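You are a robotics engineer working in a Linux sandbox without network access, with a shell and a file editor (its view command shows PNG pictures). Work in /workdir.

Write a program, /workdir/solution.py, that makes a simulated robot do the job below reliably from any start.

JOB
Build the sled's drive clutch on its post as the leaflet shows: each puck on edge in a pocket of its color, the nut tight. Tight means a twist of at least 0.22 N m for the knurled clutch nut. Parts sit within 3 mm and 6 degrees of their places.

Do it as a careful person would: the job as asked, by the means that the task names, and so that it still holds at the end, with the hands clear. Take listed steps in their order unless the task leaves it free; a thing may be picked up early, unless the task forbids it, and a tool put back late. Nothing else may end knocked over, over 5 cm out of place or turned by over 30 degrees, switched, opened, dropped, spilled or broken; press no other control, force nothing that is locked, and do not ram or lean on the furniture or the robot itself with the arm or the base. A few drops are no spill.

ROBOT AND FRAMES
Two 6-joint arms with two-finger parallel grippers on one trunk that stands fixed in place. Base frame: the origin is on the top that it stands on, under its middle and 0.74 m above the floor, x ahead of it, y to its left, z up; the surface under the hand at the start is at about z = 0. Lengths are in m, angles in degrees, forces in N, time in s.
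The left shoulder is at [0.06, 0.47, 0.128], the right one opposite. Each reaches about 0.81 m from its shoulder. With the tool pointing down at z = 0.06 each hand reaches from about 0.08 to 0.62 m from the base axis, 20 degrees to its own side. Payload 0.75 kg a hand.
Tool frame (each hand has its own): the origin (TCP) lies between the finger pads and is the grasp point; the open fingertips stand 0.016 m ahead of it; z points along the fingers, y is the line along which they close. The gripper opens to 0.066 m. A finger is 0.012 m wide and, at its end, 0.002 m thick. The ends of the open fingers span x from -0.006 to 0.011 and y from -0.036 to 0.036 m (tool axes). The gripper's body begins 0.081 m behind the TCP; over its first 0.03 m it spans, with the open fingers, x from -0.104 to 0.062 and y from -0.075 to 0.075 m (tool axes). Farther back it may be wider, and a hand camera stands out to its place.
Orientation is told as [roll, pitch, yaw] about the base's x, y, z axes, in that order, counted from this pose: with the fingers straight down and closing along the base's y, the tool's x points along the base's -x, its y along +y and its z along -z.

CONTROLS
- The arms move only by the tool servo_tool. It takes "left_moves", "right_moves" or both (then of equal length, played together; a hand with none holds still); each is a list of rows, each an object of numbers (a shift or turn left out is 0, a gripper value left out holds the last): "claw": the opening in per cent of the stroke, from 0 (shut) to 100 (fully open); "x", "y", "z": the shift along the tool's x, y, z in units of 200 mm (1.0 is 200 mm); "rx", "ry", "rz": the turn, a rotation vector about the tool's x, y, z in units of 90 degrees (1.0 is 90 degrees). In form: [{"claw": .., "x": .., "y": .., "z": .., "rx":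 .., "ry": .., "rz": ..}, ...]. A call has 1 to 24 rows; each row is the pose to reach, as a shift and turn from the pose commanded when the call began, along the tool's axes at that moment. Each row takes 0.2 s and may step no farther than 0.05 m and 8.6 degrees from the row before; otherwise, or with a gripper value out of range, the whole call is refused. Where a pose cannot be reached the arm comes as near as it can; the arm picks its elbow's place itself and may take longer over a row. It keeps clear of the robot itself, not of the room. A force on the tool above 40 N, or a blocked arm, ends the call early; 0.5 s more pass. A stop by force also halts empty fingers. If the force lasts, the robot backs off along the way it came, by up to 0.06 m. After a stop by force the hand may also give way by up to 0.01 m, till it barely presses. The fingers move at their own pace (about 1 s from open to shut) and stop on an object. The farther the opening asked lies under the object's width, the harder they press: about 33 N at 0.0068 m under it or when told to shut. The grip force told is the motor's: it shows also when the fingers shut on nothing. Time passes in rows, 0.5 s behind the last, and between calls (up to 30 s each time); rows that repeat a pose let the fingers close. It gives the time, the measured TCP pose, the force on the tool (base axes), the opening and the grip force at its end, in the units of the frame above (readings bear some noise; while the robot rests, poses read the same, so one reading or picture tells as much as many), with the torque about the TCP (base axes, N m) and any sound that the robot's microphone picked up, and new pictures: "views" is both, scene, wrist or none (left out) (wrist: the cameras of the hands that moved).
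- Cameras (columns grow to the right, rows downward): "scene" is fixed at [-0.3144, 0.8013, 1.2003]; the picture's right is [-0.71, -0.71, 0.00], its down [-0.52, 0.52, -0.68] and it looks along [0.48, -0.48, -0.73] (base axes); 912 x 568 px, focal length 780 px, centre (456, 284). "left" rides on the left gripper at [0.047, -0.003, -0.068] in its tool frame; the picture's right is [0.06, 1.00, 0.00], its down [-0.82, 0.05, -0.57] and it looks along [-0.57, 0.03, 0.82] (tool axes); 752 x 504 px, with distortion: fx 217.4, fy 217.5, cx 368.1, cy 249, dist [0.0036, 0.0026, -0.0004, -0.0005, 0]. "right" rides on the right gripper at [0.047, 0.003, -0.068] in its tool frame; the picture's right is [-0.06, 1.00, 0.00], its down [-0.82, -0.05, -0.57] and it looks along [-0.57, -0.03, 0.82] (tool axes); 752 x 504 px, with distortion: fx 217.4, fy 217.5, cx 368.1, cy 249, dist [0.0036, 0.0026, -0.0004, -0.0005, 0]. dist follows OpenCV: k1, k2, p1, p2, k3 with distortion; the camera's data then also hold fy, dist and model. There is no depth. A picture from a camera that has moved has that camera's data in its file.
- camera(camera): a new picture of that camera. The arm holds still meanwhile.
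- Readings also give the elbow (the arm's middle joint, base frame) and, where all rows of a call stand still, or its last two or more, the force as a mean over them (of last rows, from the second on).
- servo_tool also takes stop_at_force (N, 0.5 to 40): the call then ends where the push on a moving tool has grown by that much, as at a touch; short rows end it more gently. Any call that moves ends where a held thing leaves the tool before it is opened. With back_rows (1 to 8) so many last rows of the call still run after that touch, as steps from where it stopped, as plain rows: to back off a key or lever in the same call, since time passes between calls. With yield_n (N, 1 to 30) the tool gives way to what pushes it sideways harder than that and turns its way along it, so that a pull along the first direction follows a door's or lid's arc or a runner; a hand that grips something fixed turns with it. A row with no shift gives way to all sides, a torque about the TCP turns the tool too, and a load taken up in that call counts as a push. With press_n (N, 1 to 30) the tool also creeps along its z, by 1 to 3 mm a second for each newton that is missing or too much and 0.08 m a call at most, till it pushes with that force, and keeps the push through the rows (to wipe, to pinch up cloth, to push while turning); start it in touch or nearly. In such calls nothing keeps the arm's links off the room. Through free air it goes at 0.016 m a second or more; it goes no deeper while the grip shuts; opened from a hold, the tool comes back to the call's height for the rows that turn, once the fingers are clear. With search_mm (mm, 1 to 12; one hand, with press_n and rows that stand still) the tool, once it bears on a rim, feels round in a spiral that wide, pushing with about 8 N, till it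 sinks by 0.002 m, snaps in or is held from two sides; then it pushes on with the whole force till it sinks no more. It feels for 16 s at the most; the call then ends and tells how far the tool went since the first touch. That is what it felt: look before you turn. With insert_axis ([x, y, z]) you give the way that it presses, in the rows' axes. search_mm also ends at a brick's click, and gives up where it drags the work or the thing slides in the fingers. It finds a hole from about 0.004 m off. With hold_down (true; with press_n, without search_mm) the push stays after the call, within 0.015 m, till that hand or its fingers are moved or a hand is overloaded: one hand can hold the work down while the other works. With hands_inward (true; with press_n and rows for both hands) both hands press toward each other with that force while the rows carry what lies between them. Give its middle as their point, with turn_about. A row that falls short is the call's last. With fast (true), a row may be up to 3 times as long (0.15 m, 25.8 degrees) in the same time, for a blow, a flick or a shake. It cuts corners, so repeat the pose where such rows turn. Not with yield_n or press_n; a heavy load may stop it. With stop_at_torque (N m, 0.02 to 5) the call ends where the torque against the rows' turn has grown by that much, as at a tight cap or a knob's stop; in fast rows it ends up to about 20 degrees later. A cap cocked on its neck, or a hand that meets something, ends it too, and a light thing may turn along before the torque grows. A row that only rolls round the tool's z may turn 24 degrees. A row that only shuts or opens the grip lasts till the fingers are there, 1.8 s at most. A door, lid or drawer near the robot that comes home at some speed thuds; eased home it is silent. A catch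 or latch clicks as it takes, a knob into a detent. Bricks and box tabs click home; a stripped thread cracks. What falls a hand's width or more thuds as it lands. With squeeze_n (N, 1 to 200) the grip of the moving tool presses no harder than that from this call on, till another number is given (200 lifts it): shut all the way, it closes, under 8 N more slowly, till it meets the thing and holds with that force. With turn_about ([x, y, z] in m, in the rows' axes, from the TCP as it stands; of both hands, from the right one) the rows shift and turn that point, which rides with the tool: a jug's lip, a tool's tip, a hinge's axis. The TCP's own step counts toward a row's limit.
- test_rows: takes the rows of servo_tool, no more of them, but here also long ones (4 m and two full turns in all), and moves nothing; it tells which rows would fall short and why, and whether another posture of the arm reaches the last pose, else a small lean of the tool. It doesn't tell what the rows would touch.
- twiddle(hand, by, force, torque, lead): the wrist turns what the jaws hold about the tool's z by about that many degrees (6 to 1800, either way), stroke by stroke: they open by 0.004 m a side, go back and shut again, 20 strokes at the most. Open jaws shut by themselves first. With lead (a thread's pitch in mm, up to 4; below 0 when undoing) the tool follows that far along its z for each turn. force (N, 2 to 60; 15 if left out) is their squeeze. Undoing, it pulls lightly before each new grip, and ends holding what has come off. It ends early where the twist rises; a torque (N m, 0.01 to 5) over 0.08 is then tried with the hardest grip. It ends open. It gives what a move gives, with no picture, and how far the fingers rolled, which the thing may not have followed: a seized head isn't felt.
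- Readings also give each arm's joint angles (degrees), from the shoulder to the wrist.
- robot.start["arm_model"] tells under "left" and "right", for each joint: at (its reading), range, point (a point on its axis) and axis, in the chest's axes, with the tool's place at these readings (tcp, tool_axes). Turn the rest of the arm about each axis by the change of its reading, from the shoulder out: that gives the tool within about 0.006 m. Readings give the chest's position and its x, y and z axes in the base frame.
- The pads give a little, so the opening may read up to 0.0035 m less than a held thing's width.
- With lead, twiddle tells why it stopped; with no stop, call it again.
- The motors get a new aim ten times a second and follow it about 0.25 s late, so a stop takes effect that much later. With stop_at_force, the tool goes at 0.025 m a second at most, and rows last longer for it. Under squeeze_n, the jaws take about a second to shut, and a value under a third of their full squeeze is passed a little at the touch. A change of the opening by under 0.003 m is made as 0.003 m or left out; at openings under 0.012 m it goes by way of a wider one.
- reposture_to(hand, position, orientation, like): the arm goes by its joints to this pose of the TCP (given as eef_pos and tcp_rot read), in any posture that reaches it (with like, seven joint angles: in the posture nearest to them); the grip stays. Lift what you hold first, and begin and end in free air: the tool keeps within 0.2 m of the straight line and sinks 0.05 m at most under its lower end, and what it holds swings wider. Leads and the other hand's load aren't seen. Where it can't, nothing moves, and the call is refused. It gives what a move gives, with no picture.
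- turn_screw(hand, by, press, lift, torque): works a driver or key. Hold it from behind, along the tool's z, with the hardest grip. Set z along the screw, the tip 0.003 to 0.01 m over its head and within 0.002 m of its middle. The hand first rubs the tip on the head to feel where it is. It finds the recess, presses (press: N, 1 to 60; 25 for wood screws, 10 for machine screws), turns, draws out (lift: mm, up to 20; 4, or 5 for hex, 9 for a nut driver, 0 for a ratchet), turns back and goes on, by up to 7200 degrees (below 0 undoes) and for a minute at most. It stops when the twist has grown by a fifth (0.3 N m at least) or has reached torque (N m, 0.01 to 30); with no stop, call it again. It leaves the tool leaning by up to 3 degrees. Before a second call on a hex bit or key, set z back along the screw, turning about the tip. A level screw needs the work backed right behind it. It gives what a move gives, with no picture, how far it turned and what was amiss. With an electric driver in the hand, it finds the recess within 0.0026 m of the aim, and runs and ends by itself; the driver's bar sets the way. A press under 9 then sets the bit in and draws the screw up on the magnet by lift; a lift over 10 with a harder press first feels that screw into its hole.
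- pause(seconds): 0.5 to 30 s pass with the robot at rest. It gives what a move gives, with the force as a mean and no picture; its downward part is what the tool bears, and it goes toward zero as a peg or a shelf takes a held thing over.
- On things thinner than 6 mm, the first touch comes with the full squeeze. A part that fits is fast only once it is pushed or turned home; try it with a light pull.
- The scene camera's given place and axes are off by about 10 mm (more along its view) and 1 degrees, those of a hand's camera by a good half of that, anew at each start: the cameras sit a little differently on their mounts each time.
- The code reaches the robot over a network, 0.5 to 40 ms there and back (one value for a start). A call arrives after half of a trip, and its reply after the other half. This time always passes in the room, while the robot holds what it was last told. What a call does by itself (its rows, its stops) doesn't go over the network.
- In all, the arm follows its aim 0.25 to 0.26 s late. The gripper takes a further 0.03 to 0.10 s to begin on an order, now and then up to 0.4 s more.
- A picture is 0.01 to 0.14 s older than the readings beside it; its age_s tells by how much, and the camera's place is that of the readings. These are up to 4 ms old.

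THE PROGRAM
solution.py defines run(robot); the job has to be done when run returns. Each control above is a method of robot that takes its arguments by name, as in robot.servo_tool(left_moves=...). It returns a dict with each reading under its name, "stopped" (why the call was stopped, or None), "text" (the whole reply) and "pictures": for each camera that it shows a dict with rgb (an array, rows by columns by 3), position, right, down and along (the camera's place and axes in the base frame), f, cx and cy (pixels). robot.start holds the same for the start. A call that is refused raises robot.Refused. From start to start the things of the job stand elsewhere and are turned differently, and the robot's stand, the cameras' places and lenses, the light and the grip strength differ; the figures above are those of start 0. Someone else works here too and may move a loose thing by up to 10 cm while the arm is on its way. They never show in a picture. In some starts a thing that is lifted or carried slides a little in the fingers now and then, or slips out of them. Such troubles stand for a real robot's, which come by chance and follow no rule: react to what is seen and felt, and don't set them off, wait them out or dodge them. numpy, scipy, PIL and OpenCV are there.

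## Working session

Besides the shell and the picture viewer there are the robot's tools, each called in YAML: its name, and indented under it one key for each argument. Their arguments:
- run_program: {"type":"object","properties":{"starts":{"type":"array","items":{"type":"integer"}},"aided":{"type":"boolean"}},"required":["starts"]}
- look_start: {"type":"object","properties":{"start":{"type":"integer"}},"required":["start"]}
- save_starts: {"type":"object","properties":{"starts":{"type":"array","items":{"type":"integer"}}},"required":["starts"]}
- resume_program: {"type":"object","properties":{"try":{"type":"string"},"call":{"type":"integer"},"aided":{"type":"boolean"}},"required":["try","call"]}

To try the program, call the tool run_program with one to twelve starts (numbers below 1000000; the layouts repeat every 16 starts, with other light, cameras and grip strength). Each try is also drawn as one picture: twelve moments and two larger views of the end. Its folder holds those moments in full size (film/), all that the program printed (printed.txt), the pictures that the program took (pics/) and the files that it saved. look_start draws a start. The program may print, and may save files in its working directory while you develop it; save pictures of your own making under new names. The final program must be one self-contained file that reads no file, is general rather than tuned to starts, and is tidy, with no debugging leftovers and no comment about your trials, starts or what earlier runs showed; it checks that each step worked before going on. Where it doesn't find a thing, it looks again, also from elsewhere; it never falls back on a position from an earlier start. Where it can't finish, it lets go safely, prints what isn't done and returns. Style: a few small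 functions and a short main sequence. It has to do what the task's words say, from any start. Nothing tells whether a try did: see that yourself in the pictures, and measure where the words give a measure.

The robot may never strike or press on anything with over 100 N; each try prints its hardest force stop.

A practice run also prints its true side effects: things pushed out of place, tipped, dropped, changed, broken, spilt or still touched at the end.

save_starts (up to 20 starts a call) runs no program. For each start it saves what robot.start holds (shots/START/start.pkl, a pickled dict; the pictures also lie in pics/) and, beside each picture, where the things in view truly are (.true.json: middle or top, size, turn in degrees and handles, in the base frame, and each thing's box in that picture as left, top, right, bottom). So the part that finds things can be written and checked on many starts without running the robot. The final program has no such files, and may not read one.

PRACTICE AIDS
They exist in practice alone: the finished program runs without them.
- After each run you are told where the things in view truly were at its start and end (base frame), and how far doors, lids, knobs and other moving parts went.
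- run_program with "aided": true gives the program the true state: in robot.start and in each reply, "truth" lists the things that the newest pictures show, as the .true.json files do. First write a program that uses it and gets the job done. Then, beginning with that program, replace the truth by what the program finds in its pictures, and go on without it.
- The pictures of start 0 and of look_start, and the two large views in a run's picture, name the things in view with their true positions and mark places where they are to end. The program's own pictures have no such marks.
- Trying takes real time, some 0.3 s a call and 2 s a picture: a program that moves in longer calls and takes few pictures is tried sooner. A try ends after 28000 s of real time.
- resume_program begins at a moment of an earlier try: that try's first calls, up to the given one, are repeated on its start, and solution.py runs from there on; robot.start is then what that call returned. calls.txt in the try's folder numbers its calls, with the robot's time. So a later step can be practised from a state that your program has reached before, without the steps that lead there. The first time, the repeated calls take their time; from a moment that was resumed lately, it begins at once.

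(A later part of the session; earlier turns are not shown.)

```bash
cd /workdir; cat dev/src/40_bench.py dev/src/50_handle.py
```

```text
# ---------------------------------------------------------------- the bench

CARRY_HEIGHT = 0.2
STOCK = {POST: 1, BUSHING: 1, WHITE_WASHER: 1, SHEAVE: 1, SEAT: 2, SPRING: 1, RED_PUCK: 3, BLUE_PUCK: 3, COLLAR: 1,
         COVER: 1, STEEL_WASHER: 1, NUT: 1}
SURVEY = {"left": [(0.20, 0.50, 0), (0.40, 0.50, 15), (0.38, 0.20, 15), (0.28, 0.18, 0), (0.15, 0.18, 0)],  # x, y, lean
          "right": [(0.38, -0.36, 25), (0.38, -0.15, 15), (0.28, -0.13, 0), (0.15, -0.18, 0), (0.27, -0.36, 0)]}
ROBOT_PARTS = [(0, 0, 0.055, 0.05), (0, 0, 0.03, 1), (0.06, 0.47, 0.11, 0.03), (0.06, -0.47, 0.11, 0.03)]


def block(xs, ys, depths):
    """Points that fill a box in the hand's frame (mm); depths count back from the fingertips."""
    ticks = [np.linspace(low, high, 1 + int(np.ceil((high - low) / 16))) for low, high in (xs, ys, depths)]
    return np.stack(np.meshgrid(*ticks), -1).reshape(-1, 3) * (MM, MM, -MM)


GRIPPER = np.vstack([block((-28, 22), (-85, 85), (97, 127)), block((-107, -28), (-22, 22), (111, 151)),
                     block((22, 62), (-22, 22), (72, 130)), block((-28, 22), (-22, 22), (143, 216))])
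FINGER_BODY = np.vstack([block((-5 - 0.42 * depth, 5 + 0.27 * depth), (0, 2 + 0.5 * depth), (depth, depth))
                         for depth in range(0, 81, 16)])


def posts(cells, radius, top):
    return np.c_[cells[:, :2], np.tile((radius, top), (len(cells), 1))]


def clearance(points, obstacles, most=0.05):
    """How far these points keep from obstacles, which are upright cylinders: x, y, radius and top."""
    extent = most + obstacles[:, 2] + norm(np.ptp(points[:, :2], axis=0))
    near = obstacles[norm(obstacles[:, :2] - points[0, :2], axis=1) < extent]
    beside = np.hypot(points[:, :1] - near[:, 0], points[:, 1:2] - near[:, 1]) - near[:, 2]
    return np.maximum(beside, points[:, 2:] - near[:, 3]).min(initial=most)


def room_for(arm, hand, opening, obstacles):
    """The clearance of the gripper, the arm and the fingers in this pose; the fingers may pass closer."""
    fingers = np.vstack([finger_points(FINGER_BODY, opening, side) for side in (-1, 1)])
    return min(clearance(carry(hand, GRIPPER), obstacles), clearance(carry(hand, fingers), obstacles) + 0.012,
               clearance(arm.forearm(hand), obstacles + (0, 0, 0.03, 0.03)))


class Bench:
    """The two arms and what is known of the things around them."""

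    def __init__(self, robot):
        self.left, self.right = Arm(robot, "left"), Arm(robot, "right")
        self.busy = self.left                  # the arm that last set out
        self.things = []                       # the post and the parts that are still loose
        self.mounted = []                      # the parts on the post, placed in its frame
        self.lost_at = None                    # where a part may last have gone astray
        self.missed = []                       # things that a close look didn't find
        self.fixtures = np.array(ROBOT_PARTS)
        self.wood = np.zeros((0, 4))
        self.rail = np.pi / 2                  # the direction of the rail under the thin rings
        self.front = 0.42                      # up to this x, no leaflet is in a raised hand's way

    @property
    def post(self):
        return next(thing for thing in self.things if thing.part is POST)

    @property
    def stack(self):
        """The post and all that is on it, as (part, pose) pairs."""
        return [(POST, self.post.place)] + [(thing.part, self.post.place @ thing.place) for thing in self.mounted]

    def lacks(self, part):
        return sum(thing.part is part for thing in self.things + self.mounted) < STOCK[part]

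    def obstacles(self, without=None, finished=False):
        """All that is in a hand's way now, or will be when the clutch is finished."""
        axis = self.post.spot[:2]
        rows = [(*axis, POST.radius, 0.036), (*axis, 12.5 * MM, POST.height)]
        rows += [(*axis, 0.075, 0.12), (*axis, 0.026, 0.137)] * finished
        for thing in [Thing(*pair) for pair in self.stack[1:]] + self.things:
            if thing.part is SHEAVE and thing is not without:
                bottom, top = thing.heights
                rows += [(*thing.spot[:2], 0.075, bottom + POCKET[1, 2]), (*thing.spot[:2], 0.019, top),
                         posts(thing.spot + circle(0.072, 0, TURNS), 5 * MM, top)]
            elif thing.part is not POST and thing is not without:
                rows.append((*thing.spot[:2], thing.part.radius, thing.heights[1]))
        return np.vstack([self.fixtures] + rows)

    # ------------------------------------------------------------ getting about

    def travel(self, arm, goal, claw=None):
        """Up, back from the leaflets and the camera's pole, across, and down; the other arm makes way."""
        self.park(self.left if arm is self.right else self.right)
        self.busy = arm
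        arm.move(*self.way(arm, goal), goal, claw=claw)

    def way(self, arm, goal):
        def lifted(hand, drawn_in=False):
            x, body = hand[0, 3], carry(hand, GRIPPER)[:, 0]
            shift = max(0, 0.19 - x, 0.08 - body.min()) - max(0, x - self.front, body.max() - self.front - 0.12)
            return arm.within_reach(pose((shift * drawn_in, 0, max(0.0, CARRY_HEIGHT - hand[2, 3]))) @ hand)
        start = arm.hand
        if norm((inv(start) @ goal)[:3, 3]) < 0.05 and norm(turn_of(inv(start) @ goal)) < 5 * DEG:
            return []
        return [lifted(start), lifted(start, True), lifted(goal, True), lifted(goal)]

    def park(self, arm):
        rest = hand_pose((0.25, 0.9 * arm.shoulder[1], 0.28), 0)
        if norm(rest[:3, 3] - arm.hand[:3, 3]) > 0.03:
            arm.move(*self.way(arm, rest), rest, claw=FULL_OPENING)

    # ------------------------------------------------------------ looking about

    def survey(self):
        """Looks over the table with both hands, corrects their readings, and maps what stands there."""
        shots = {self.left: [], self.right: []}
        for arm in (self.right, self.left):
            for x, y, lean in SURVEY[arm.side]:
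                self.park(self.left if arm is self.right else self.right)
                arm.move(hand_pose((x, y, 0.22), 0, lean * DEG))
                shots[arm].append((arm.picture(), arm.joints))
        self.take_stock(shots)
        self.find_missing()
        self.find_rail()

    def find_rail(self):
        rings = np.array([thing.spot[:2] for thing in self.things if thing.part in THIN_RINGS])
        cells = self.wood[norm(self.wood[:, None, :2] - rings, axis=2).min(1) < 0.04, :2]
        points = np.vstack([rings, cells])
        self.rail = np.arctan2(*np.linalg.svd(points - points.mean(0))[2][0, ::-1])

    def take_stock(self, shots):
        for arm, taken in shots.items():
            arm.find_mount([picture for picture, _ in taken])
            self.level(arm, taken, 24 * MM)
        self.map_fixtures(shots)
        found = self.level(self.left, shots[self.left], 9 * MM)
        known = {thing.part: thing.spot for thing in self.vote(found)}
        self.things = self.vote(found + self.level(self.right, shots[self.right], 9 * MM, known))
        self.map_fixtures(shots)

    def level(self, arm, shots, rise, known=()):
        """Calibrates an arm by what its pictures show, and gives all that they show."""
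        arm.sightings, found = [], []
        for shot in shots:
            view = arm.view_of(*shot)
            for thing in self.on_the_table(view, find_parts(view, RINGS + PUCKS * (rise < 0.01), rise)):
                found.append((view, thing))
                if thing.match > 0.5 and thing.part in RINGS:
                    arm.note(view, thing, RAIL_TOP * (thing.part in THIN_RINGS), STOCK[thing.part] == 1 and thing.part)
        arm.calibrate(known)
        return [Thing(thing.part, arm.hand_at(view.joints) @ inv(view.hand) @ thing.place, thing.match)
                for view, thing in found]

    def on_the_table(self, view, things):
        """Leaves out a leaflet's drawings, the idler's hub and the parts on the post."""
        covers = self.stack if self.mounted else []
        return [thing for thing in things if clearance(thing.spot[None] + UP * 0.02, self.fixtures) > 0.015
                and not np.any(hidden(view, thing.spot[None], covers))]

    def add_missing(self, things):
        for thing in sorted(things, key=lambda thing: -thing.match):
            misses = sum(other.part is thing.part and thing.overlaps(other) for other in self.missed)
            if thing.match > 0.42 and self.lacks(thing.part) and misses < 2 and not any(map(thing.overlaps, self.things)):
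                self.things.append(thing)
                LOG("found", thing)

    def look_at(self, spot):
        """Looks down on a spot from the nearer hand and adds what was missing."""
        arm = self.left if spot[1] > 0 else self.right
        lean = np.clip(1.3 * (spot[0] - 0.2), 0, 28 * DEG)
        hand = arm.within_reach(hand_pose(spot + (-0.25 * np.tan(lean), 0, CARRY_HEIGHT), 0, lean))
        if arm.reaches(hand, -DEG) and room_for(arm, hand, FULL_OPENING, self.fixtures) > 0.02:
            self.travel(arm, hand, FULL_OPENING)
            view = arm.look()
            self.add_missing(self.on_the_table(view, find_parts(view, RINGS + PUCKS, 9 * MM)))
            for part in filter(self.lacks, STOCK if self.lost_at is not None else ()):
                self.add_missing(self.on_the_table(view, find_fallen(view, part)))

    def find_missing(self):
        """Looks where a part went astray, or at the table's far side, then ever farther off till none is missing."""
        near = np.array([self.front + 0.1, -0.2, 0]) if self.lost_at is None else self.lost_at
        spots = [np.array([x, y, 0]) for x in (0.13, 0.3, 0.47, 0.64) for y in (-0.5, -0.3, -0.1, 0.1, 0.3, 0.55)]
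        for spot in [near] + sorted(spots, key=lambda spot: norm(spot - near)):
            if any(map(self.lacks, STOCK)):
                self.look_at(spot)
        for part in filter(self.lacks, STOCK):
            raise Trouble(f"the {part.name} can't be found")

    def map_fixtures(self, shots):
        feet, teal, wood = map_table([arm.view_of(*shot) for arm, taken in shots.items() for shot in taken])
        leaflets = [posts(feet + (back, 0, 0), 8 * MM, min(0.3, 3 * back)) for back in np.arange(0.008, 0.21, 0.016)]
        self.fixtures = np.vstack([ROBOT_PARTS, posts(teal, 0.012, 0.045), *leaflets])
        self.wood = posts(wood, 8 * MM, RAIL_TOP)
        self.front = feet[:, 0].min(initial=0.6) - 0.03

    @staticmethod
    def vote(found):
        """Merges sightings into things; each spot goes to the part that most pictures vouch for."""
        merged, kept = [], []
        for thing in found:
            same = [other for other in found if other.part is thing.part and other.overlaps(thing)]
            if thing.match == max(other.match for other in same):
                merged.append(Thing(thing.part, thing.place, sum(other.match - 0.25 for other in same)))
        for thing in without_rivals(merged):
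            if sum(other.part is thing.part for other in kept) < STOCK[thing.part]:
                kept.append(thing)
        return kept


# ---------------------------------------------------------------- picking up and putting down

HOVER = 0.03          # of the fingertips over a part, for the last look
ENOUGH_ROOM = 8 * MM
ANY_LEAN = (0, 10, 20, 30)
STEEP_LEANS = np.arange(-45, 71) * DEG     # for setting right what lies askew


def jaws_for(thing):
    return min(FULL_OPENING, thing.width + 0.02)


def corner(hand):
    """How far the lower corners of the fingertips lie under their middle."""
    return abs(hand[2, 0]) * 5 * MM


def on_rail(thing):
    return thing.part in THIN_RINGS and not thing.askew and thing.middle[2] > 0.6 * RAIL_TOP


def grip_pose(thing, yaw, lean):
    """A thing that lies askew is taken across its waist; a thin ring on the table with the fingertips on the table."""
    bottom, top = thing.heights
    hand = hand_pose(thing.spot + UP * (top - thing.part.depth), yaw, lean)
    if thing.askew:
        hand = hand_pose(carry(thing.place, UP * thing.part.waist), yaw, lean) @ pose(UP * 6 * MM)
        return raised(hand, max(0.0, bottom + corner(hand) + MM - hand[2, 3]))
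    if thing.part in THIN_RINGS:
        return raised(hand, corner(hand) / 2 if on_rail(thing) else bottom + corner(hand) - hand[2, 3])
    return hand


def over(thing, hand, height):
    """The hand's pose, raised till the fingertips are this high over the thing."""
    return raised(hand, max(thing.part.depth, thing.heights[1] - hand[2, 3]) + height)


def grip_yaw(thing, wanted):
    """The nearest yaw that suits: any for what lies flat, a puck on edge by its faces, all else across its axis."""
    x, y = thing.place[:2, 2]
    if np.hypot(x, y) < np.sin(8 * DEG):
        return wanted
    yaw = np.arctan2(y, x) + np.pi / 2 * (not thing.askew)
    return yaw + np.pi * np.round((wanted - yaw) / np.pi)


def righting(held):
    """The hand's lean at which a held part is tipped the least, and how awkward it is to set it down so."""
    x, _, z = held.place[:3, 2]
    cost = 60 * held.part.tilt(-x * np.sin(STEEP_LEANS) - z * np.cos(STEEP_LEANS)) + 20 * STEEP_LEANS ** 2
    return STEEP_LEANS[np.argmin(cost)], cost.min()


def best_grip(bench, arm, thing, leans, finished=False):
    """The room at the best grip of a thing (below 0 if there is none), and the hand's yaw and lean for it."""
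    options, bearing = [(-1.0, -1.0, -1.0, 0.0, 0.0)], arm.bearing(thing.spot)
    obstacles = bench.obstacles(thing, finished)
    if clearance(thing.spot[None], bench.wood) > 0:
        obstacles = np.vstack([obstacles, bench.wood])
    for yaw in {grip_yaw(thing, bearing + turn * DEG) for turn in range(-150, 151, 10)}:
        if on_rail(thing) and thing.part.radius * abs(np.cos(yaw - bench.rail)) < 18 * MM:
            continue        # the fingertips would meet the rail's ridges
        for lean in np.array(range(-40, 41, 10) if thing.askew else leans) * DEG:
            hand = grip_pose(thing, yaw, lean)
            if arm.reaches(hand, 8 * DEG) and arm.reaches(over(thing, hand, HOVER)):
                room = room_for(arm, hand, jaws_for(thing), obstacles)
                strain = 12 * abs(lean) + 2 * abs(yaw - bearing) + 30 * max(0, 40 * DEG - arm.joints_for(hand)[2])
                strain += thing.askew and righting(Thing(thing.part, inv(hand) @ thing.place))[1]
                options.append((min(room, ENOUGH_ROOM), min(room, 0.02) - strain * MM, room, yaw, lean))
    return max(options)[2:]


def look_closely(bench, arm, thing):
    """Measures anew where a thing is and how it lies."""
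    view, part = arm.look(), thing.part
    seen = measure(view, part, thing.place, 0.02, 0.012, bench.stack)
    if seen.match < 0.6 or seen.askew:
        other = identify(view, part, [thing.spot, thing.spot + UP * thing.heights[0]], 0.02, bench.stack)
        seen = other if other.match > seen.match + 0.06 else seen
    LOG("seen", view, seen)
    if seen.match < 0.55 and not is_plausible(view, seen):
        bench.things.remove(thing)
        bench.missed.append(thing)
        raise Mishap(f"the {part.name} isn't where it was")
    thing.place = seen.place


def pick_up(bench, arm, thing, leans):
    """Takes a thing after a close look at it, unless that look calls for another plan; tells whether it did."""
    room, yaw, lean = best_grip(bench, arm, thing, leans)
    if room < 0:
        raise Mishap(f"no room to take the {thing.part.name}")
    bench.travel(arm, over(thing, grip_pose(thing, yaw, lean), HOVER), jaws_for(thing))
    expected = copy(thing)
    look_closely(bench, arm, thing)
    if norm(thing.spot - expected.spot) > 0.015 or thing.askew != expected.askew or abs(grip_yaw(thing, yaw) - yaw) > 0.2:
        return False
    grip = grip_pose(thing, grip_yaw(thing, yaw), lean)
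    arm.move(over(thing, grip, 0), step=8 * MM)
    arm.settle(over(thing, grip, 0), 1.2 * MM)
    if thing.part in THIN_RINGS and not thing.askew and not on_rail(thing):
        arm.touch_down(grip, 4 * MM)
    else:
        arm.move(grip, step=4 * MM, touching=True)
    close_on(arm, thing)
    arm.held, arm.grip = Thing(thing.part, inv(arm.hand) @ thing.place), arm.opening
    arm.held.place[1, 3] -= arm.held.middle[1]
    LOG("gripped", arm, arm.held)
    bench.things.remove(thing)
    arm.move(raised(grip, HOVER), step=8 * MM)
    return True


def close_on(arm, thing):
    arm.set_jaws(0)
    if abs(arm.opening - thing.width + 1.2 * MM) > 3.5 * MM:
        arm.set_jaws(jaws_for(thing))
        raise Mishap(f"the {thing.part.name} isn't between the fingers")


def check_hold(arm, view):
    """Measures anew how the part sits in the fingers: it may have slid, or swung about the line between them."""
    held, part, fits = arm.held, arm.held.part, []
    view, frame = view.showing(part), view.hand @ pose(held.middle)
    shifts = grid((7 * MM, 0.7 * MM), (0, 1), (7 * MM, MM)) @ view.hand[:3, :3].T
    for swing in sorted(range(-90, 91, 15), key=abs):
        guess = frame @ about(1, swing * DEG) @ inv(frame) @ view.hand @ held.place
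        place, match = fit(view, part.outline, guess, frame, [4 * MM, 0.7 * MM, 4 * MM, DEG, 5 * DEG, DEG],
                           best_shift(view, part.outline, guess, shifts, toll=25)[0])
        fits.append(Thing(part, place, match - 0.06 * (swing != 0)))
        if fits[0].match > 0.5 or abs(held.place[1, 2]) > 0.5:
            break
    seen = max(fits, key=lambda thing: thing.match)
    LOG("held", view, held, seen.place, seen.match)
    if seen.match < 0.28 or not arm.holds:
        raise Mishap(f"the {part.name} doesn't show in the fingers")
    held.place = inv(view.hand) @ seen.place


def let_go(arm, margin, height):
    """Opens the fingers by a margin and lifts them to a height."""
    if arm.held and arm.held.part.wide:
        arm.bias = np.zeros(6)         # the load is off the arm
    arm.follow([arm.joints], touching=True)
    arm.set_jaws(arm.opening + margin)
    arm.held = None
    arm.move(arm.within_reach(raised(arm.hand, max(0.0, height - arm.hand[2, 3]))), step=8 * MM)


def set_down_pose(held, spot, yaw, lean):
    """The hand's pose at which the held part, or else the hand, first meets the table at this spot."""
    hand = hand_pose(spot, yaw, lean)
    bottom = Thing(held.part, hand @ held.place).heights[0]
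    return raised(hand, -min(bottom, -corner(hand), carry(hand, GRIPPER)[:, 2].min() - 5 * MM))


def free_spot(bench, arm):
    """A hand pose that sets the held part right on clear table, where the left hand can take it at any later time."""
    held, obstacles = arm.held, np.vstack([bench.obstacles(finished=True), bench.wood])
    leans = (0, 20 * DEG) if abs(held.place[1, 2]) > 0.5 else righting(held)[:1]
    spots = grid((0.18, 0.015), (0.42, 0.015), (0, 1)) + (0.27, 0.26, 0)
    effort = np.max([abs(norm(spots - each.shoulder * (1, 1, 0), axis=1) - 0.37) for each in (arm, bench.left)], 0)
    for spot in spots[np.argsort(effort + 0.1 * norm(spots - bench.post.spot, axis=1) * (arm is bench.left))]:
        if clearance(spot[None] - UP, obstacles, 1) < held.part.radius + 0.03:
            continue
        for turn, lean in product(sorted(range(-150, 151, 30), key=abs), leans):
            hand = set_down_pose(held, spot, arm.bearing(spot) + turn * DEG, lean)
            thing = Thing(held.part, hand @ held.place)
            if (arm.reaches(hand, 15 * DEG) and arm.reaches(raised(hand, 0.1))
                    and room_for(arm, hand, arm.opening + 0.02, obstacles) > 2 * ENOUGH_ROOM
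                    and best_grip(bench, bench.left, thing, leans_for(held.part)[:3], True)[0] > 2 * ENOUGH_ROOM):
                return hand
    raise Trouble(f"no free spot for the {held.part.name}")


def set_aside(bench, arm):
    hand = free_spot(bench, arm)
    bench.travel(arm, raised(hand, 0.025))
    arm.touch_down(hand, 7 * MM)
    LOG("aside", arm, arm.held, hand)
    thing = Thing(arm.held.part, arm.hand @ arm.held.place)
    thing.place = raised(thing.place, -thing.heights[0])
    let_go(arm, 0.02, thing.heights[1] + HOVER)
    bench.things.append(thing)


def bring_near(bench, thing):
    """Sets a thing right within the left hand's reach, with whichever hand has more room at it."""
    arm = max((bench.left, bench.right), key=lambda arm: min(0.012, best_grip(bench, arm, thing, ANY_LEAN)[0]))
    if pick_up(bench, arm, thing, ANY_LEAN):
        set_aside(bench, arm)


def leans_for(part):
    return (0,) if part in (NUT, SHEAVE) else ANY_LEAN if part in PUCKS else (0, 10, 20)


def fetch(bench, part):
    """Gets a part of this kind into the left hand, the way it goes into the clutch."""
    bench.find_missing()
    for _ in range(9):
        thing = max((thing for thing in bench.things if thing.part is part), key=lambda thing: thing.spot[1])
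        if thing.askew or best_grip(bench, bench.left, thing, leans_for(part))[0] < ENOUGH_ROOM:
            bring_near(bench, thing)
        elif pick_up(bench, bench.left, thing, leans_for(part)):
            return
    raise Mishap(f"the {part.name} can't be brought into the left hand")


def clear_around_post(bench):
    """Moves away the parts that the growing clutch would wall in."""
    bench.find_missing()
    for thing in 3 * [thing for thing in bench.things if thing.part not in (POST, BUSHING, WHITE_WASHER, SHEAVE)]:
        if thing in bench.things and all(best_grip(bench, arm, thing, ANY_LEAN, True)[0] < ENOUGH_ROOM
                                         for arm in (bench.left, bench.right)):
            bring_near(bench, thing)
```

```bash
cd /workdir; cat dev/src/60_build.py; cat dev/wrap.py
```

```text
# ---------------------------------------------------------------- building

class Step:
    """A part's way into the clutch: its place there, the rim that it must pass and how low the fingertips may go."""

    def __init__(self, part, seat, rim, lowest=0, pocket=None):
        self.part, self.seat, self.rim, self.lowest = part, seat * MM, rim * MM, lowest * MM
        self.place = pose(UP * self.seat)
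        if part in PUCKS:
            self.place = about(2, 60 * DEG * pocket) @ pose((PUCK_ORBIT, 0, self.seat)) @ about(0, np.pi / 2)


STEPS = [Step(BUSHING, 36, 132, 63), Step(WHITE_WASHER, 58, 132, 63), Step(SHEAVE, 62, 132),
         Step(SEAT, 80, 113, 96), Step(SPRING, 84, 113, 96), Step(SEAT, 108, 113),
         *[Step(PUCKS[pocket % 2], 94, 105, pocket=pocket) for pocket in range(6)],
         Step(COLLAR, 112.5, 132), Step(COVER, 116, 132), Step(STEEL_WASHER, 132, 153, 133), Step(NUT, 149, 153)]
SHEAVE_SEAT, NUT_SEAT, PITCH = STEPS[2].seat, 136 * MM, 2 * MM
OVER_POST = 0.172
WRIST_END = 160 * DEG
TIGHT, TIGHT_ENOUGH = 0.36, 0.28      # N m as read at the wrist, whose own friction takes up to 0.05 of it


def find_pockets(bench, view, covers):
    """Turns the post's frame so that the sheave's red pockets lie on its x axis and at 120 and 240 degrees."""
    degrees = np.arange(360)
    ring = carry(bench.post.place, circle(0.0635, SHEAVE_SEAT + POCKET[1, 2], degrees * DEG))
    kind = view.colours(ring)[0]
    seen = (kind >= 0) & ~hidden(view, ring, covers)
    pattern = 1.0 * ((degrees + 11) % 120 < 23) - ((degrees + 71) % 120 < 23)
    turns = np.arange(-60, 60)
    misfit = [np.sum(abs(np.roll(pattern, turn) - (kind == RED) + (kind == BLUE))[seen]) for turn in turns]
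    bench.post.place = bench.post.place @ about(2, np.median(turns[misfit < np.min(misfit) + 3]) * DEG)


def sight_stack(bench, view, height, doubt):
    """Measures where the post's axis is at this height, and how the sheave's pockets are turned."""
    parts, held = [thing.part for thing in bench.mounted], bench.left.held
    pieces = [(POST.outline, np.eye(4))]
    pieces += [(thing.part.outline, thing.place) for thing in bench.mounted if thing.part not in (SEAT, SPRING) + PUCKS]
    if SHEAVE in parts:
        pieces += [(lambda eye: box_outline(POCKET, eye), pose(UP * SHEAVE_SEAT, UP * 60 * DEG * k)) for k in range(6)]
    covers = bench.stack + ([(held.part, view.hand @ held.place)] if held else [])
    if SHEAVE in parts and COVER not in parts and doubt > 2 * MM:
        find_pockets(bench, view, covers)
    guess, outline = bench.post.place, joined(pieces)
    step = max(0.7 * MM, doubt / 12)
    shift = best_shift(view, outline, guess, grid((doubt, step), (doubt, step), (doubt / 2, 3 * step)), covers)[0]
    place, match = fit(view, outline, guess, raised(guess, height), [doubt] * 3 + [doubt * 2] * 2 + [3 * DEG], shift, covers)
    LOG("stack", view, place, match, height)
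    if match < 0.3:
        raise Mishap("the post doesn't show clearly")
    bench.post.place = pose(carry(place, UP * height) - UP * height) @ about(2, np.arctan2(place[1, 0], place[0, 0]))
    return Thing(POST, place)


def study_post(bench):
    """Looks at the post from all sides, to correct the left arm's readings where they matter most."""
    arm = bench.left
    for turn, lean, back in ((0, 20, 0.01), (-130, 0, 0.02), (-60, 15, 0.01), (60, 15, 0.01), (130, 0, 0.02), (0, 0, 0)):
        yaw = arm.bearing(bench.post.spot) + turn * DEG
        hand = hand_pose(bench.post.spot + circle(-back, OVER_POST, yaw), yaw, lean * DEG)
        if arm.reaches(hand):
            bench.travel(arm, hand, FULL_OPENING)
            view = arm.look()
            arm.note(view, sight_stack(bench, view, 0.12, 0.02), 0, POST)
            arm.calibrate()
            bench.post.place = pose(carry(arm.hand @ inv(view.hand), bench.post.place[:3, 3] + UP * 0.12) - UP * 0.12)


def yaw_for(bench, step):
    """The hand's yaw for a step: with a puck it faces the post, or away from it where the wrist can't."""
    spot = carry(bench.post.place, step.place[:3, 3])
    if step.part not in PUCKS:
        return bench.left.bearing(spot)
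    inward = np.arctan2(*(bench.post.spot - spot)[1::-1])
    return inward + np.pi * (np.cos(inward - bench.left.bearing(spot)) < np.cos(WRIST_END - 5 * DEG))


def holding_at(bench, step, yaw, height, beyond=0.0):
    """The hand's pose that holds the part over its place at this height, or a little beyond it."""
    held = bench.left.held
    position = carry(bench.post.place, step.place[:3, 3] + UP * (height - step.seat)) + circle(beyond, 0, yaw)
    if held.part in PUCKS:
        return hand_pose(position, yaw) @ pose(-held.place[:3, 3])
    heading = -held.place[0, :3]
    return pose(position) @ about(2, yaw - np.arctan2(heading[1], heading[0])) @ inv(held.place)


def bring_to_rim(bench, step, at):
    """Lines the held part up over the rim, by a look from above and another from close by."""
    arm, is_ring = bench.left, step.part not in PUCKS
    for height, beyond, doubt in ((OVER_POST, 0.03 * is_ring, 6 * MM), (step.rim + 6 * MM, 0, 1.5 * MM)):
        if height == OVER_POST:
            bench.travel(arm, at(height + 8 * MM, beyond))
        arm.move(at(OVER_POST, beyond), at(height, beyond), step=6 * MM)
        view = arm.look()
        if is_ring or height == OVER_POST:
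            check_hold(arm, view)
        if is_ring and not -10 * DEG < righting(arm.held)[0] < 28 * DEG:
            raise Mishap(f"the {step.part.name} has swung in the fingers")
        if not step.part.wide:
            sight_stack(bench, view, step.rim, doubt)
        LOG("sighted", bench, view, arm.held, step)
    arm.settle(at(step.rim + 5 * MM), 0.5 * MM)
    LOG("settled", bench, arm, arm.held, step)


def thread(bench, step, at):
    """Lowers the held ring down the post and lets go of it."""
    arm = bench.left
    bring_to_rim(bench, step, at)
    before, lowest = arm.held.place, max(step.seat - 3 * MM, step.lowest - at(0)[2, 3] + bench.post.place[2, 3])
    arm.dip_to(at(max(lowest, step.rim - 9 * MM)))
    view = arm.look()
    LOG("through", bench, view, arm.held, step)
    check_hold(arm, view)
    if angle_between(arm.held.place[:3, 2], before[:3, 2]) > 15 * DEG:
        raise Mishap(f"the {step.part.name} has caught on the post")
    arm.held.place = before
    if lowest < step.rim - 9 * MM:
        arm.move(at(lowest), step=4 * MM, touching=True)
    LOG("low", bench, arm, arm.held, step)
    if arm.hand[2, 3] > at(max(lowest, step.seat) + 6 * MM)[2, 3]:
        raise Mishap(f"the {step.part.name} doesn't go down")
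    let_go(arm, 0.013, OVER_POST + 0.01)


def sink_puck(bench, step, at):
    """Lowers the held puck into its pocket and lets go of it; if it meets the pocket's wall, it is lined up again."""
    arm = bench.left
    for _ in range(4):
        bring_to_rim(bench, step, at)
        arm.dip_to(at(step.seat - MM))
        LOG("low", bench, arm, arm.held, step)
        if arm.hand[2, 3] < at(step.seat + 5 * MM)[2, 3]:
            return let_go(arm, 9 * MM, OVER_POST)
        arm.move(at(OVER_POST), step=8 * MM)
    raise Mishap(f"the {step.part.name} doesn't go into its pocket")


def shows_last_part(bench, view):
    """Whether a view shows the part that was mounted last in its place."""
    with suppress(Mishap):
        sight_stack(bench, view, 0.12, 5 * MM)
    *covers, (part, seat) = bench.stack
    spread = [2 * MM, 2 * MM, (0.5 if part in PUCKS else 2) * MM] + [3 * DEG] * 3
    seen = Thing(part, *fit(view, part.outline, seat, pose(seat[:3, 3]), spread, covers=covers))
    LOG("seated", view, seen, seat, seen.place, seen.match)
    faint = 0.25 if part is WHITE_WASHER else 0.4
    return (seen.match > (faint if has_its_colour(view, seen, covers) else 0.55)
            and norm((seen.place - seat)[:3, 3]) < 3.5 * MM and angle_between(seen.place[:3, 2], seat[:3, 2]) < 9 * DEG)


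def is_seated(bench, step, sunk=0.0):
    """Looks whether a part lies in its place, from up to three sides, and if so counts it as mounted."""
    arm, rank = bench.left, STEPS.index(step)
    bench.mounted[rank:] = [Thing(step.part, raised(step.place, -sunk))]
    for turn in (0, 40, -40):
        hand = hand_pose(Thing(*bench.stack[-1]).spot + UP * OVER_POST, yaw_for(bench, step) + turn * DEG)
        if arm.reaches(hand):
            bench.travel(arm, hand, FULL_OPENING)
            if shows_last_part(bench, arm.look()):
                return True
    del bench.mounted[rank:]
    return False


def look_on_post(bench, step):
    """Looks for a lost part that is caught on the post or lies on top of the clutch."""
    arm, part = bench.left, step.part
    bench.travel(arm, hand_pose(bench.post.spot + UP * CARRY_HEIGHT, arm.bearing(bench.post.spot)), FULL_OPENING)
    points = [bench.post.spot + UP * height for height in np.arange(step.seat + 6 * MM, POST.height + 6 * MM, 0.01)]
    found = identify(arm.look(), part, points, 0.025, bench.stack)
    LOG("found", found)
    if found.match > 0.5:
        bench.things.append(found)


def mount(bench, step):
    """Puts a part in its place. One that went astray over the post may be there already."""
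    del bench.mounted[STEPS.index(step):]
    if bench.lacks(step.part) and norm(bench.lost_at - bench.post.spot) < 0.1:
        if is_seated(bench, step):
            return
        if step.part not in PUCKS:
            look_on_post(bench, step)
    fetch(bench, step.part)
    (sink_puck if step.part in PUCKS else thread)(bench, step, partial(holding_at, bench, step, yaw_for(bench, step)))
    if not is_seated(bench, step):
        raise Mishap(f"the {step.part.name} isn't in its place")


def grip_nut(bench, nut):
    """Winds the open hand back over the nut and takes it anew, with the wrist's axis on the post's."""
    arm, height = bench.left, nut.place[2, 3] + 5 * MM
    yaw = arm.bearing(bench.post.spot) + WRIST_END
    hand = hand_pose(bench.post.place[:3, 3] + UP * height, yaw) @ pose((TIPS[0, 3], 0, 0))
    arm.move(raised(arm.hand, OVER_POST + 5 * MM - arm.hand[2, 3]), raised(hand, OVER_POST + 5 * MM - height), claw=0.058)
    arm.move(hand, step=5 * MM)
    arm.settle(hand, 0.8 * MM)
    close_on(arm, nut)


def turn_nut(arm, nut):
    """One stroke, till the nut is tight, the fingers slip or the wrist is at its end; gives the twists read."""
    start, twists = (arm.hand @ inv(TIPS))[:2, 3], [0.0]
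    while (arm.command[5] < WRIST_END - 5 * DEG and np.mean(twists[-2:]) < TIGHT
           and sum(twist > 0.22 for twist in twists) < 12 and norm((arm.hand @ inv(TIPS))[:2, 3] - start) < 8 * MM):
        stride = min((30 if max(twists[-4:]) < 0.13 else 5) * DEG, WRIST_END - arm.command[5])
        arm.roll_by(stride)
        twists.append(arm.reply["left_wrist_torque"][2])
        nut.place = pose(UP * max(NUT_SEAT, nut.place[2, 3] - PITCH * stride / (2 * np.pi)))
    LOG("stroke", arm, twists, start)
    return twists


def tighten(bench, step):
    """Screws the nut down. With a weak grip the fingers slip first; then the twist at which they slip must do."""
    arm, nut, slips = bench.left, bench.mounted[-1], []
    for _ in range(16):
        grip_nut(bench, nut)
        twists = turn_nut(arm, nut)
        slips.append(np.mean(twists[-6:]))
        let_go(arm, 0.02, OVER_POST)
        if np.mean(twists[-2:]) >= TIGHT or sum(slip > TIGHT_ENOUGH for slip in slips) == 2:
            if is_seated(bench, step, step.seat - NUT_SEAT):
                return
            raise Trouble("the nut is tight before it is down")
    raise Trouble("the nut doesn't get tight")


# ---------------------------------------------------------------- the job

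def free_hands(bench):
    """After a mishap: lifts the busy hand and sets down what it still holds."""
    arm = bench.busy
    bench.lost_at = arm.hand[:3, 3] * (1, 1, 0)
    bench.left.reset()
    bench.right.reset()
    if not arm.holds:
        arm.held = None
        arm.set_jaws(arm.opening + 0.013)
    arm.move(arm.within_reach(raised(arm.hand, max(0.0, CARRY_HEIGHT - arm.hand[2, 3]))), step=8 * MM)
    if arm.held:
        with suppress(Mishap):
            check_hold(arm, arm.look())
        set_aside(bench, arm)


def persist(bench, action, *details):
    """Does one step of the job; after a mishap it frees the hands and begins that step again."""
    for attempt in range(8):
        try:
            if attempt:
                free_hands(bench)
            return action(bench, *details)
        except (Mishap, bench.left.robot.Refused) as mishap:
            print(f"Mishap: {mishap}")
            LOG("MISHAP", mishap)
    raise Trouble("a step went wrong again and again")


def withdraw(bench):
    bench.park(bench.left)
    bench.park(bench.right)


def run(robot):
    bench = Bench(robot)
    try:
        for action in (Bench.survey, study_post, clear_around_post):
            persist(bench, action)
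        build(bench)
        print("The clutch is built and its nut is tight.")
    except Trouble as trouble:
        undone = [step.part.name for step in STEPS[len(bench.mounted):]] + ["tightening the nut"]
        print(f"Stopped, because {trouble}. Not done: {', '.join(undone)}.")
        with suppress(Trouble):
            persist(bench, free_hands)
    with suppress(Trouble):
        persist(bench, withdraw)


def build(bench):
    for step in STEPS[len(bench.mounted):]:
        LOG("checkpoint", bench, len(bench.mounted))
        persist(bench, mount, step)
    LOG("checkpoint", bench, len(bench.mounted))
    persist(bench, tighten, STEPS[-1])


# ---- development only
import pickle as _pickle, traceback as _tb, time as _time, io as _io, base64 as _b64, zlib as _z
np.set_printoptions(precision=1, suppress=True, linewidth=250)
_LINES = []
def _say(*a, loud=False):
    t = ' '.join(str(x) for x in a); _LINES.append(t)
    if loud: print(t[:300])
class _Rec:
    def __init__(s, robot):
        s._r = robot; s.Refused = robot.Refused; s.start = robot.start; s.log = []; s.n = globals().get("BASE", 0); s.truth = robot.start.get('truth'); s.t = 0; s.pics = 0
    def __getattr__(s, name):
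        f = getattr(s._r, name)
        def g(**kw):
            r = f(**kw); s.n += 1
            if r.get('truth'): s.truth = r['truth']
            s.t = r.get('time', s.t)
            for p in r.get('pictures', {}).values(): s.pics += 1; p['index'] = s.pics
            s.log.append((name, kw, {k: (v if k != 'pictures' else {c: {a: b for a, b in p.items() if a != 'rgb'} for c, p in v.items()}) for k, v in r.items()}))
            extra = [l for l in r['text'].split('\n') if not l.startswith(('time', 'left_', 'right_', 'chest', 'taken')) and 'joints allow a turn' not in l]
            if extra or r['stopped']: _say('   !!', s.n, name, str(r['stopped'])[:110], [l[:260] for l in extra if not l.startswith(('stop', 'the commanded'))])
            return r
        return g
_views = []
_view_of = Arm.view_of
def _view_of2(self, picture, joints):
    v = _view_of(self, picture, joints); v.index = picture.get('index')
    _views.append(dict(index=v.index, side=self.side, joints=joints, camera=v.camera, hand=v.hand, opening=v.opening, grey=v.grey, truth=REC.truth, n=REC.n))
    return v
Arm.view_of = _view_of2
def _parts(): return {p.name: p for p in globals().values() if isinstance(p, Part)}
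def _dumps(x):
    class P(_pickle.Pickler):
        def persistent_id(s, o):
            if isinstance(o, Part): return o.name
            if isinstance(o, _Rec): return 'robot'
            if isinstance(o, type) and o.__name__ in ('Thing', 'Arm', 'Bench', 'Step'): return 'class ' + o.__name__
            if isinstance(o, dict) and 'text' in o and 'stopped' in o: return 'reply'
    b = _io.BytesIO(); P(b).dump(x); return b.getvalue()
def _loads(b):
    class U(_pickle.Unpickler):
        def persistent_load(s, k): return REC if k == 'robot' else REC.start if k == 'reply' else globals()[k[6:]] if k.startswith('class ') else _parts()[k]
    return U(_io.BytesIO(b)).load()
_CHECK = {}; _EVENTS = []
def _true(part, near):
    words = part.name.split(); T = [t for t in REC.truth or [] if all(w in t['name'] for w in words)]
    if not T: return None
    return min(T, key=lambda t: norm(np.array(t['centre']) - near))
def _tt(part, near):
    t = _true(part, near)
    return '' if t is None else 'TRUE %s z%d tilt%d' % (np.round(np.array(t['centre'][:2]) * 1000).astype(int), round((t['centre'][2] if part in PUCKS else t['foot_top_z'][0]) * 1000), t['tilt'])
def _rel(bench, part, near):
    t = _true(part, near); ref = [_true(p, bench.post.spot) for p in [m.part for m in bench.mounted if m.part in (BUSHING, WHITE_WASHER, SHEAVE, COLLAR)]]
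    ref = [r['centre'][:2] for r in ref if r]
    if t is None: return ''
    post = np.round(np.array(ref[0] if ref else t['centre'][:2]) / .05 - (0, .6)) * .05 + (0, .03)
    return 'TRUE %s z%d tilt%d' % ((np.array(t['centre'][:2]) - post) * 1000, round((t['centre'][2] if part in PUCKS else t['foot_top_z'][0]) * 1000), t['tilt'])
def _mid(bench, place, part): return (carry(place, UP * (0 if part in PUCKS else part.height / 2)) - bench.post.place[:3, 3]) * 1000
def LOG(tag, *a):
    o = None
    if tag == 'checkpoint':
        _CHECK[a[1]] = (REC.n, _dumps(a)); o = ('=====', a[1], 'call', REC.n, 't', round(REC.t))
    elif tag == 'seen':
        v, t = a; o = ('#%d' % v.index, t.part.name, t.place[:3, 3] * 1000, 'tilt %d' % (np.arccos(np.clip(t.place[2, 2], -1, 1)) / DEG), 'm%.2f' % t.match, _tt(t.part, t.spot)); _EVENTS.append((tag, v.index, t.part.name, t.place))
    elif tag == 'gripped':
        arm, h = a; o = (arm.side, h.place[:3, 3] * 1000, 'open %.1f' % (arm.opening * 1000), 'tipz %.1f' % (arm.hand[2, 3] * 1000), 'lean %d' % round(angle_between(arm.hand[:3, 2], -UP) / DEG), 'F%d' % arm.reply[arm.side + '_grasp_force'])
    elif tag == 'held':
        v, h, pl, m = a; new = inv(v.hand) @ pl; o = ('#%d' % v.index, 'shift', (new - h.place)[:3, 3] * 1000, 'turn', turn_of(new @ inv(h.place)) / DEG, 'm%.2f' % m, 'open %.1f' % (v.opening * 1000)); _EVENTS.append((tag, v.index, h.part.name, pl))
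    elif tag == 'aside':
        arm, h, hand = a; o = (arm.side, hand[:3, 3] * 1000, 'got', arm.hand[:3, 3] * 1000, np.array(arm.reply[arm.side + '_contact_force']))
    elif tag == 'stack':
        v, pl, m, z = a; o = ('#%d' % v.index, carry(pl, UP * z) * 1000 - (0, 0, z * 1000), 'tilt', pl[:2, 2] / DEG, 'yaw %.1f' % (np.arctan2(pl[1, 0], pl[0, 0]) / DEG), 'm%.2f' % m); _EVENTS.append((tag, v.index, 'post', pl))
    elif tag in ('sighted', 'through', 'settled', 'low'):
        b, v, h, st = a; pl = v.hand @ h.place; P = b.post.place @ st.place
        o = ((inv(P) @ pl)[[0, 2], 3] * 1000 if h.part in PUCKS else _mid(b, pl, h.part)[:2], 'z%.1f' % ((pl - b.post.place)[2, 3] * 1000), 'tilt', (inv(P) @ pl)[:2, 2] / DEG, _rel(b, h.part, pl[:3, 3]) if tag in ('sighted', 'through') else 'call %d' % REC.n)
    elif tag == 'seated':
        v, st, seat, pl, m = a; o = ('#%d' % v.index, st.part.name, (pl - seat)[:3, 3] * 1000, 'a%.0f' % (angle_between(pl[:3, 2], seat[:3, 2]) / DEG), 'm%.2f' % m, _tt(st.part, pl[:3, 3])); _EVENTS.append((tag, v.index, st.part.name, pl))
    elif tag == 'found':
        t, = a; o = ('#%d' % REC.pics, t.part.name, t.middle * 1000, 'tilt %d' % (np.arccos(np.clip(t.place[2, 2], -1, 1)) / DEG), 'm%.2f' % t.match, _tt(t.part, t.spot)); _EVENTS.append((tag, REC.pics, t.part.name, t.place))
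    elif tag == 'stroke':
        arm, tw, st = a; ax = (arm.hand @ inv(TIPS)); o = (' '.join('%.2f' % t for t in tw[1:]), 'roll %d' % (arm.joints[5] / DEG), 'drift', (ax[:2, 3] - st) * 1000, 'tipz %.1f' % (arm.hand[2, 3] * 1000))
        if REC.start.get('truth'): arm.picture(); t = _true(NUT, ax[:3, 3]); o += (t and (t['yaw'], t['foot_top_z'][0], t['tilt']),)
    elif tag == 'MISHAP': o = (REC.n, str(a[0])[:200])
    else: o = a
    _say(' ', tag, *o)
_run = run
_print = print
def run(robot):
    global REC
    REC = _Rec(robot); t0 = _time.process_time()
    try:
        if 'STATE' in globals(): resume(*_loads(_z.decompress(_b64.b64decode(STATE))))
        else: _run(REC)
    except Exception as e: _say(_tb.format_exc()); print(repr(e))
    print('cpu', round(_time.process_time() - t0), 'calls', REC.n, 'time', round(REC.t), 'checkpoint', list(_CHECK)[-1:])
    open('dev.txt', 'w').write('\n'.join(_LINES) + '\n')
    _pickle.dump(dict(log=REC.log, views=_views, check=_CHECK, events=_EVENTS, start={k: v for k, v in robot.start.items() if k != 'pictures'}), open('log.pkl', 'wb'))
```

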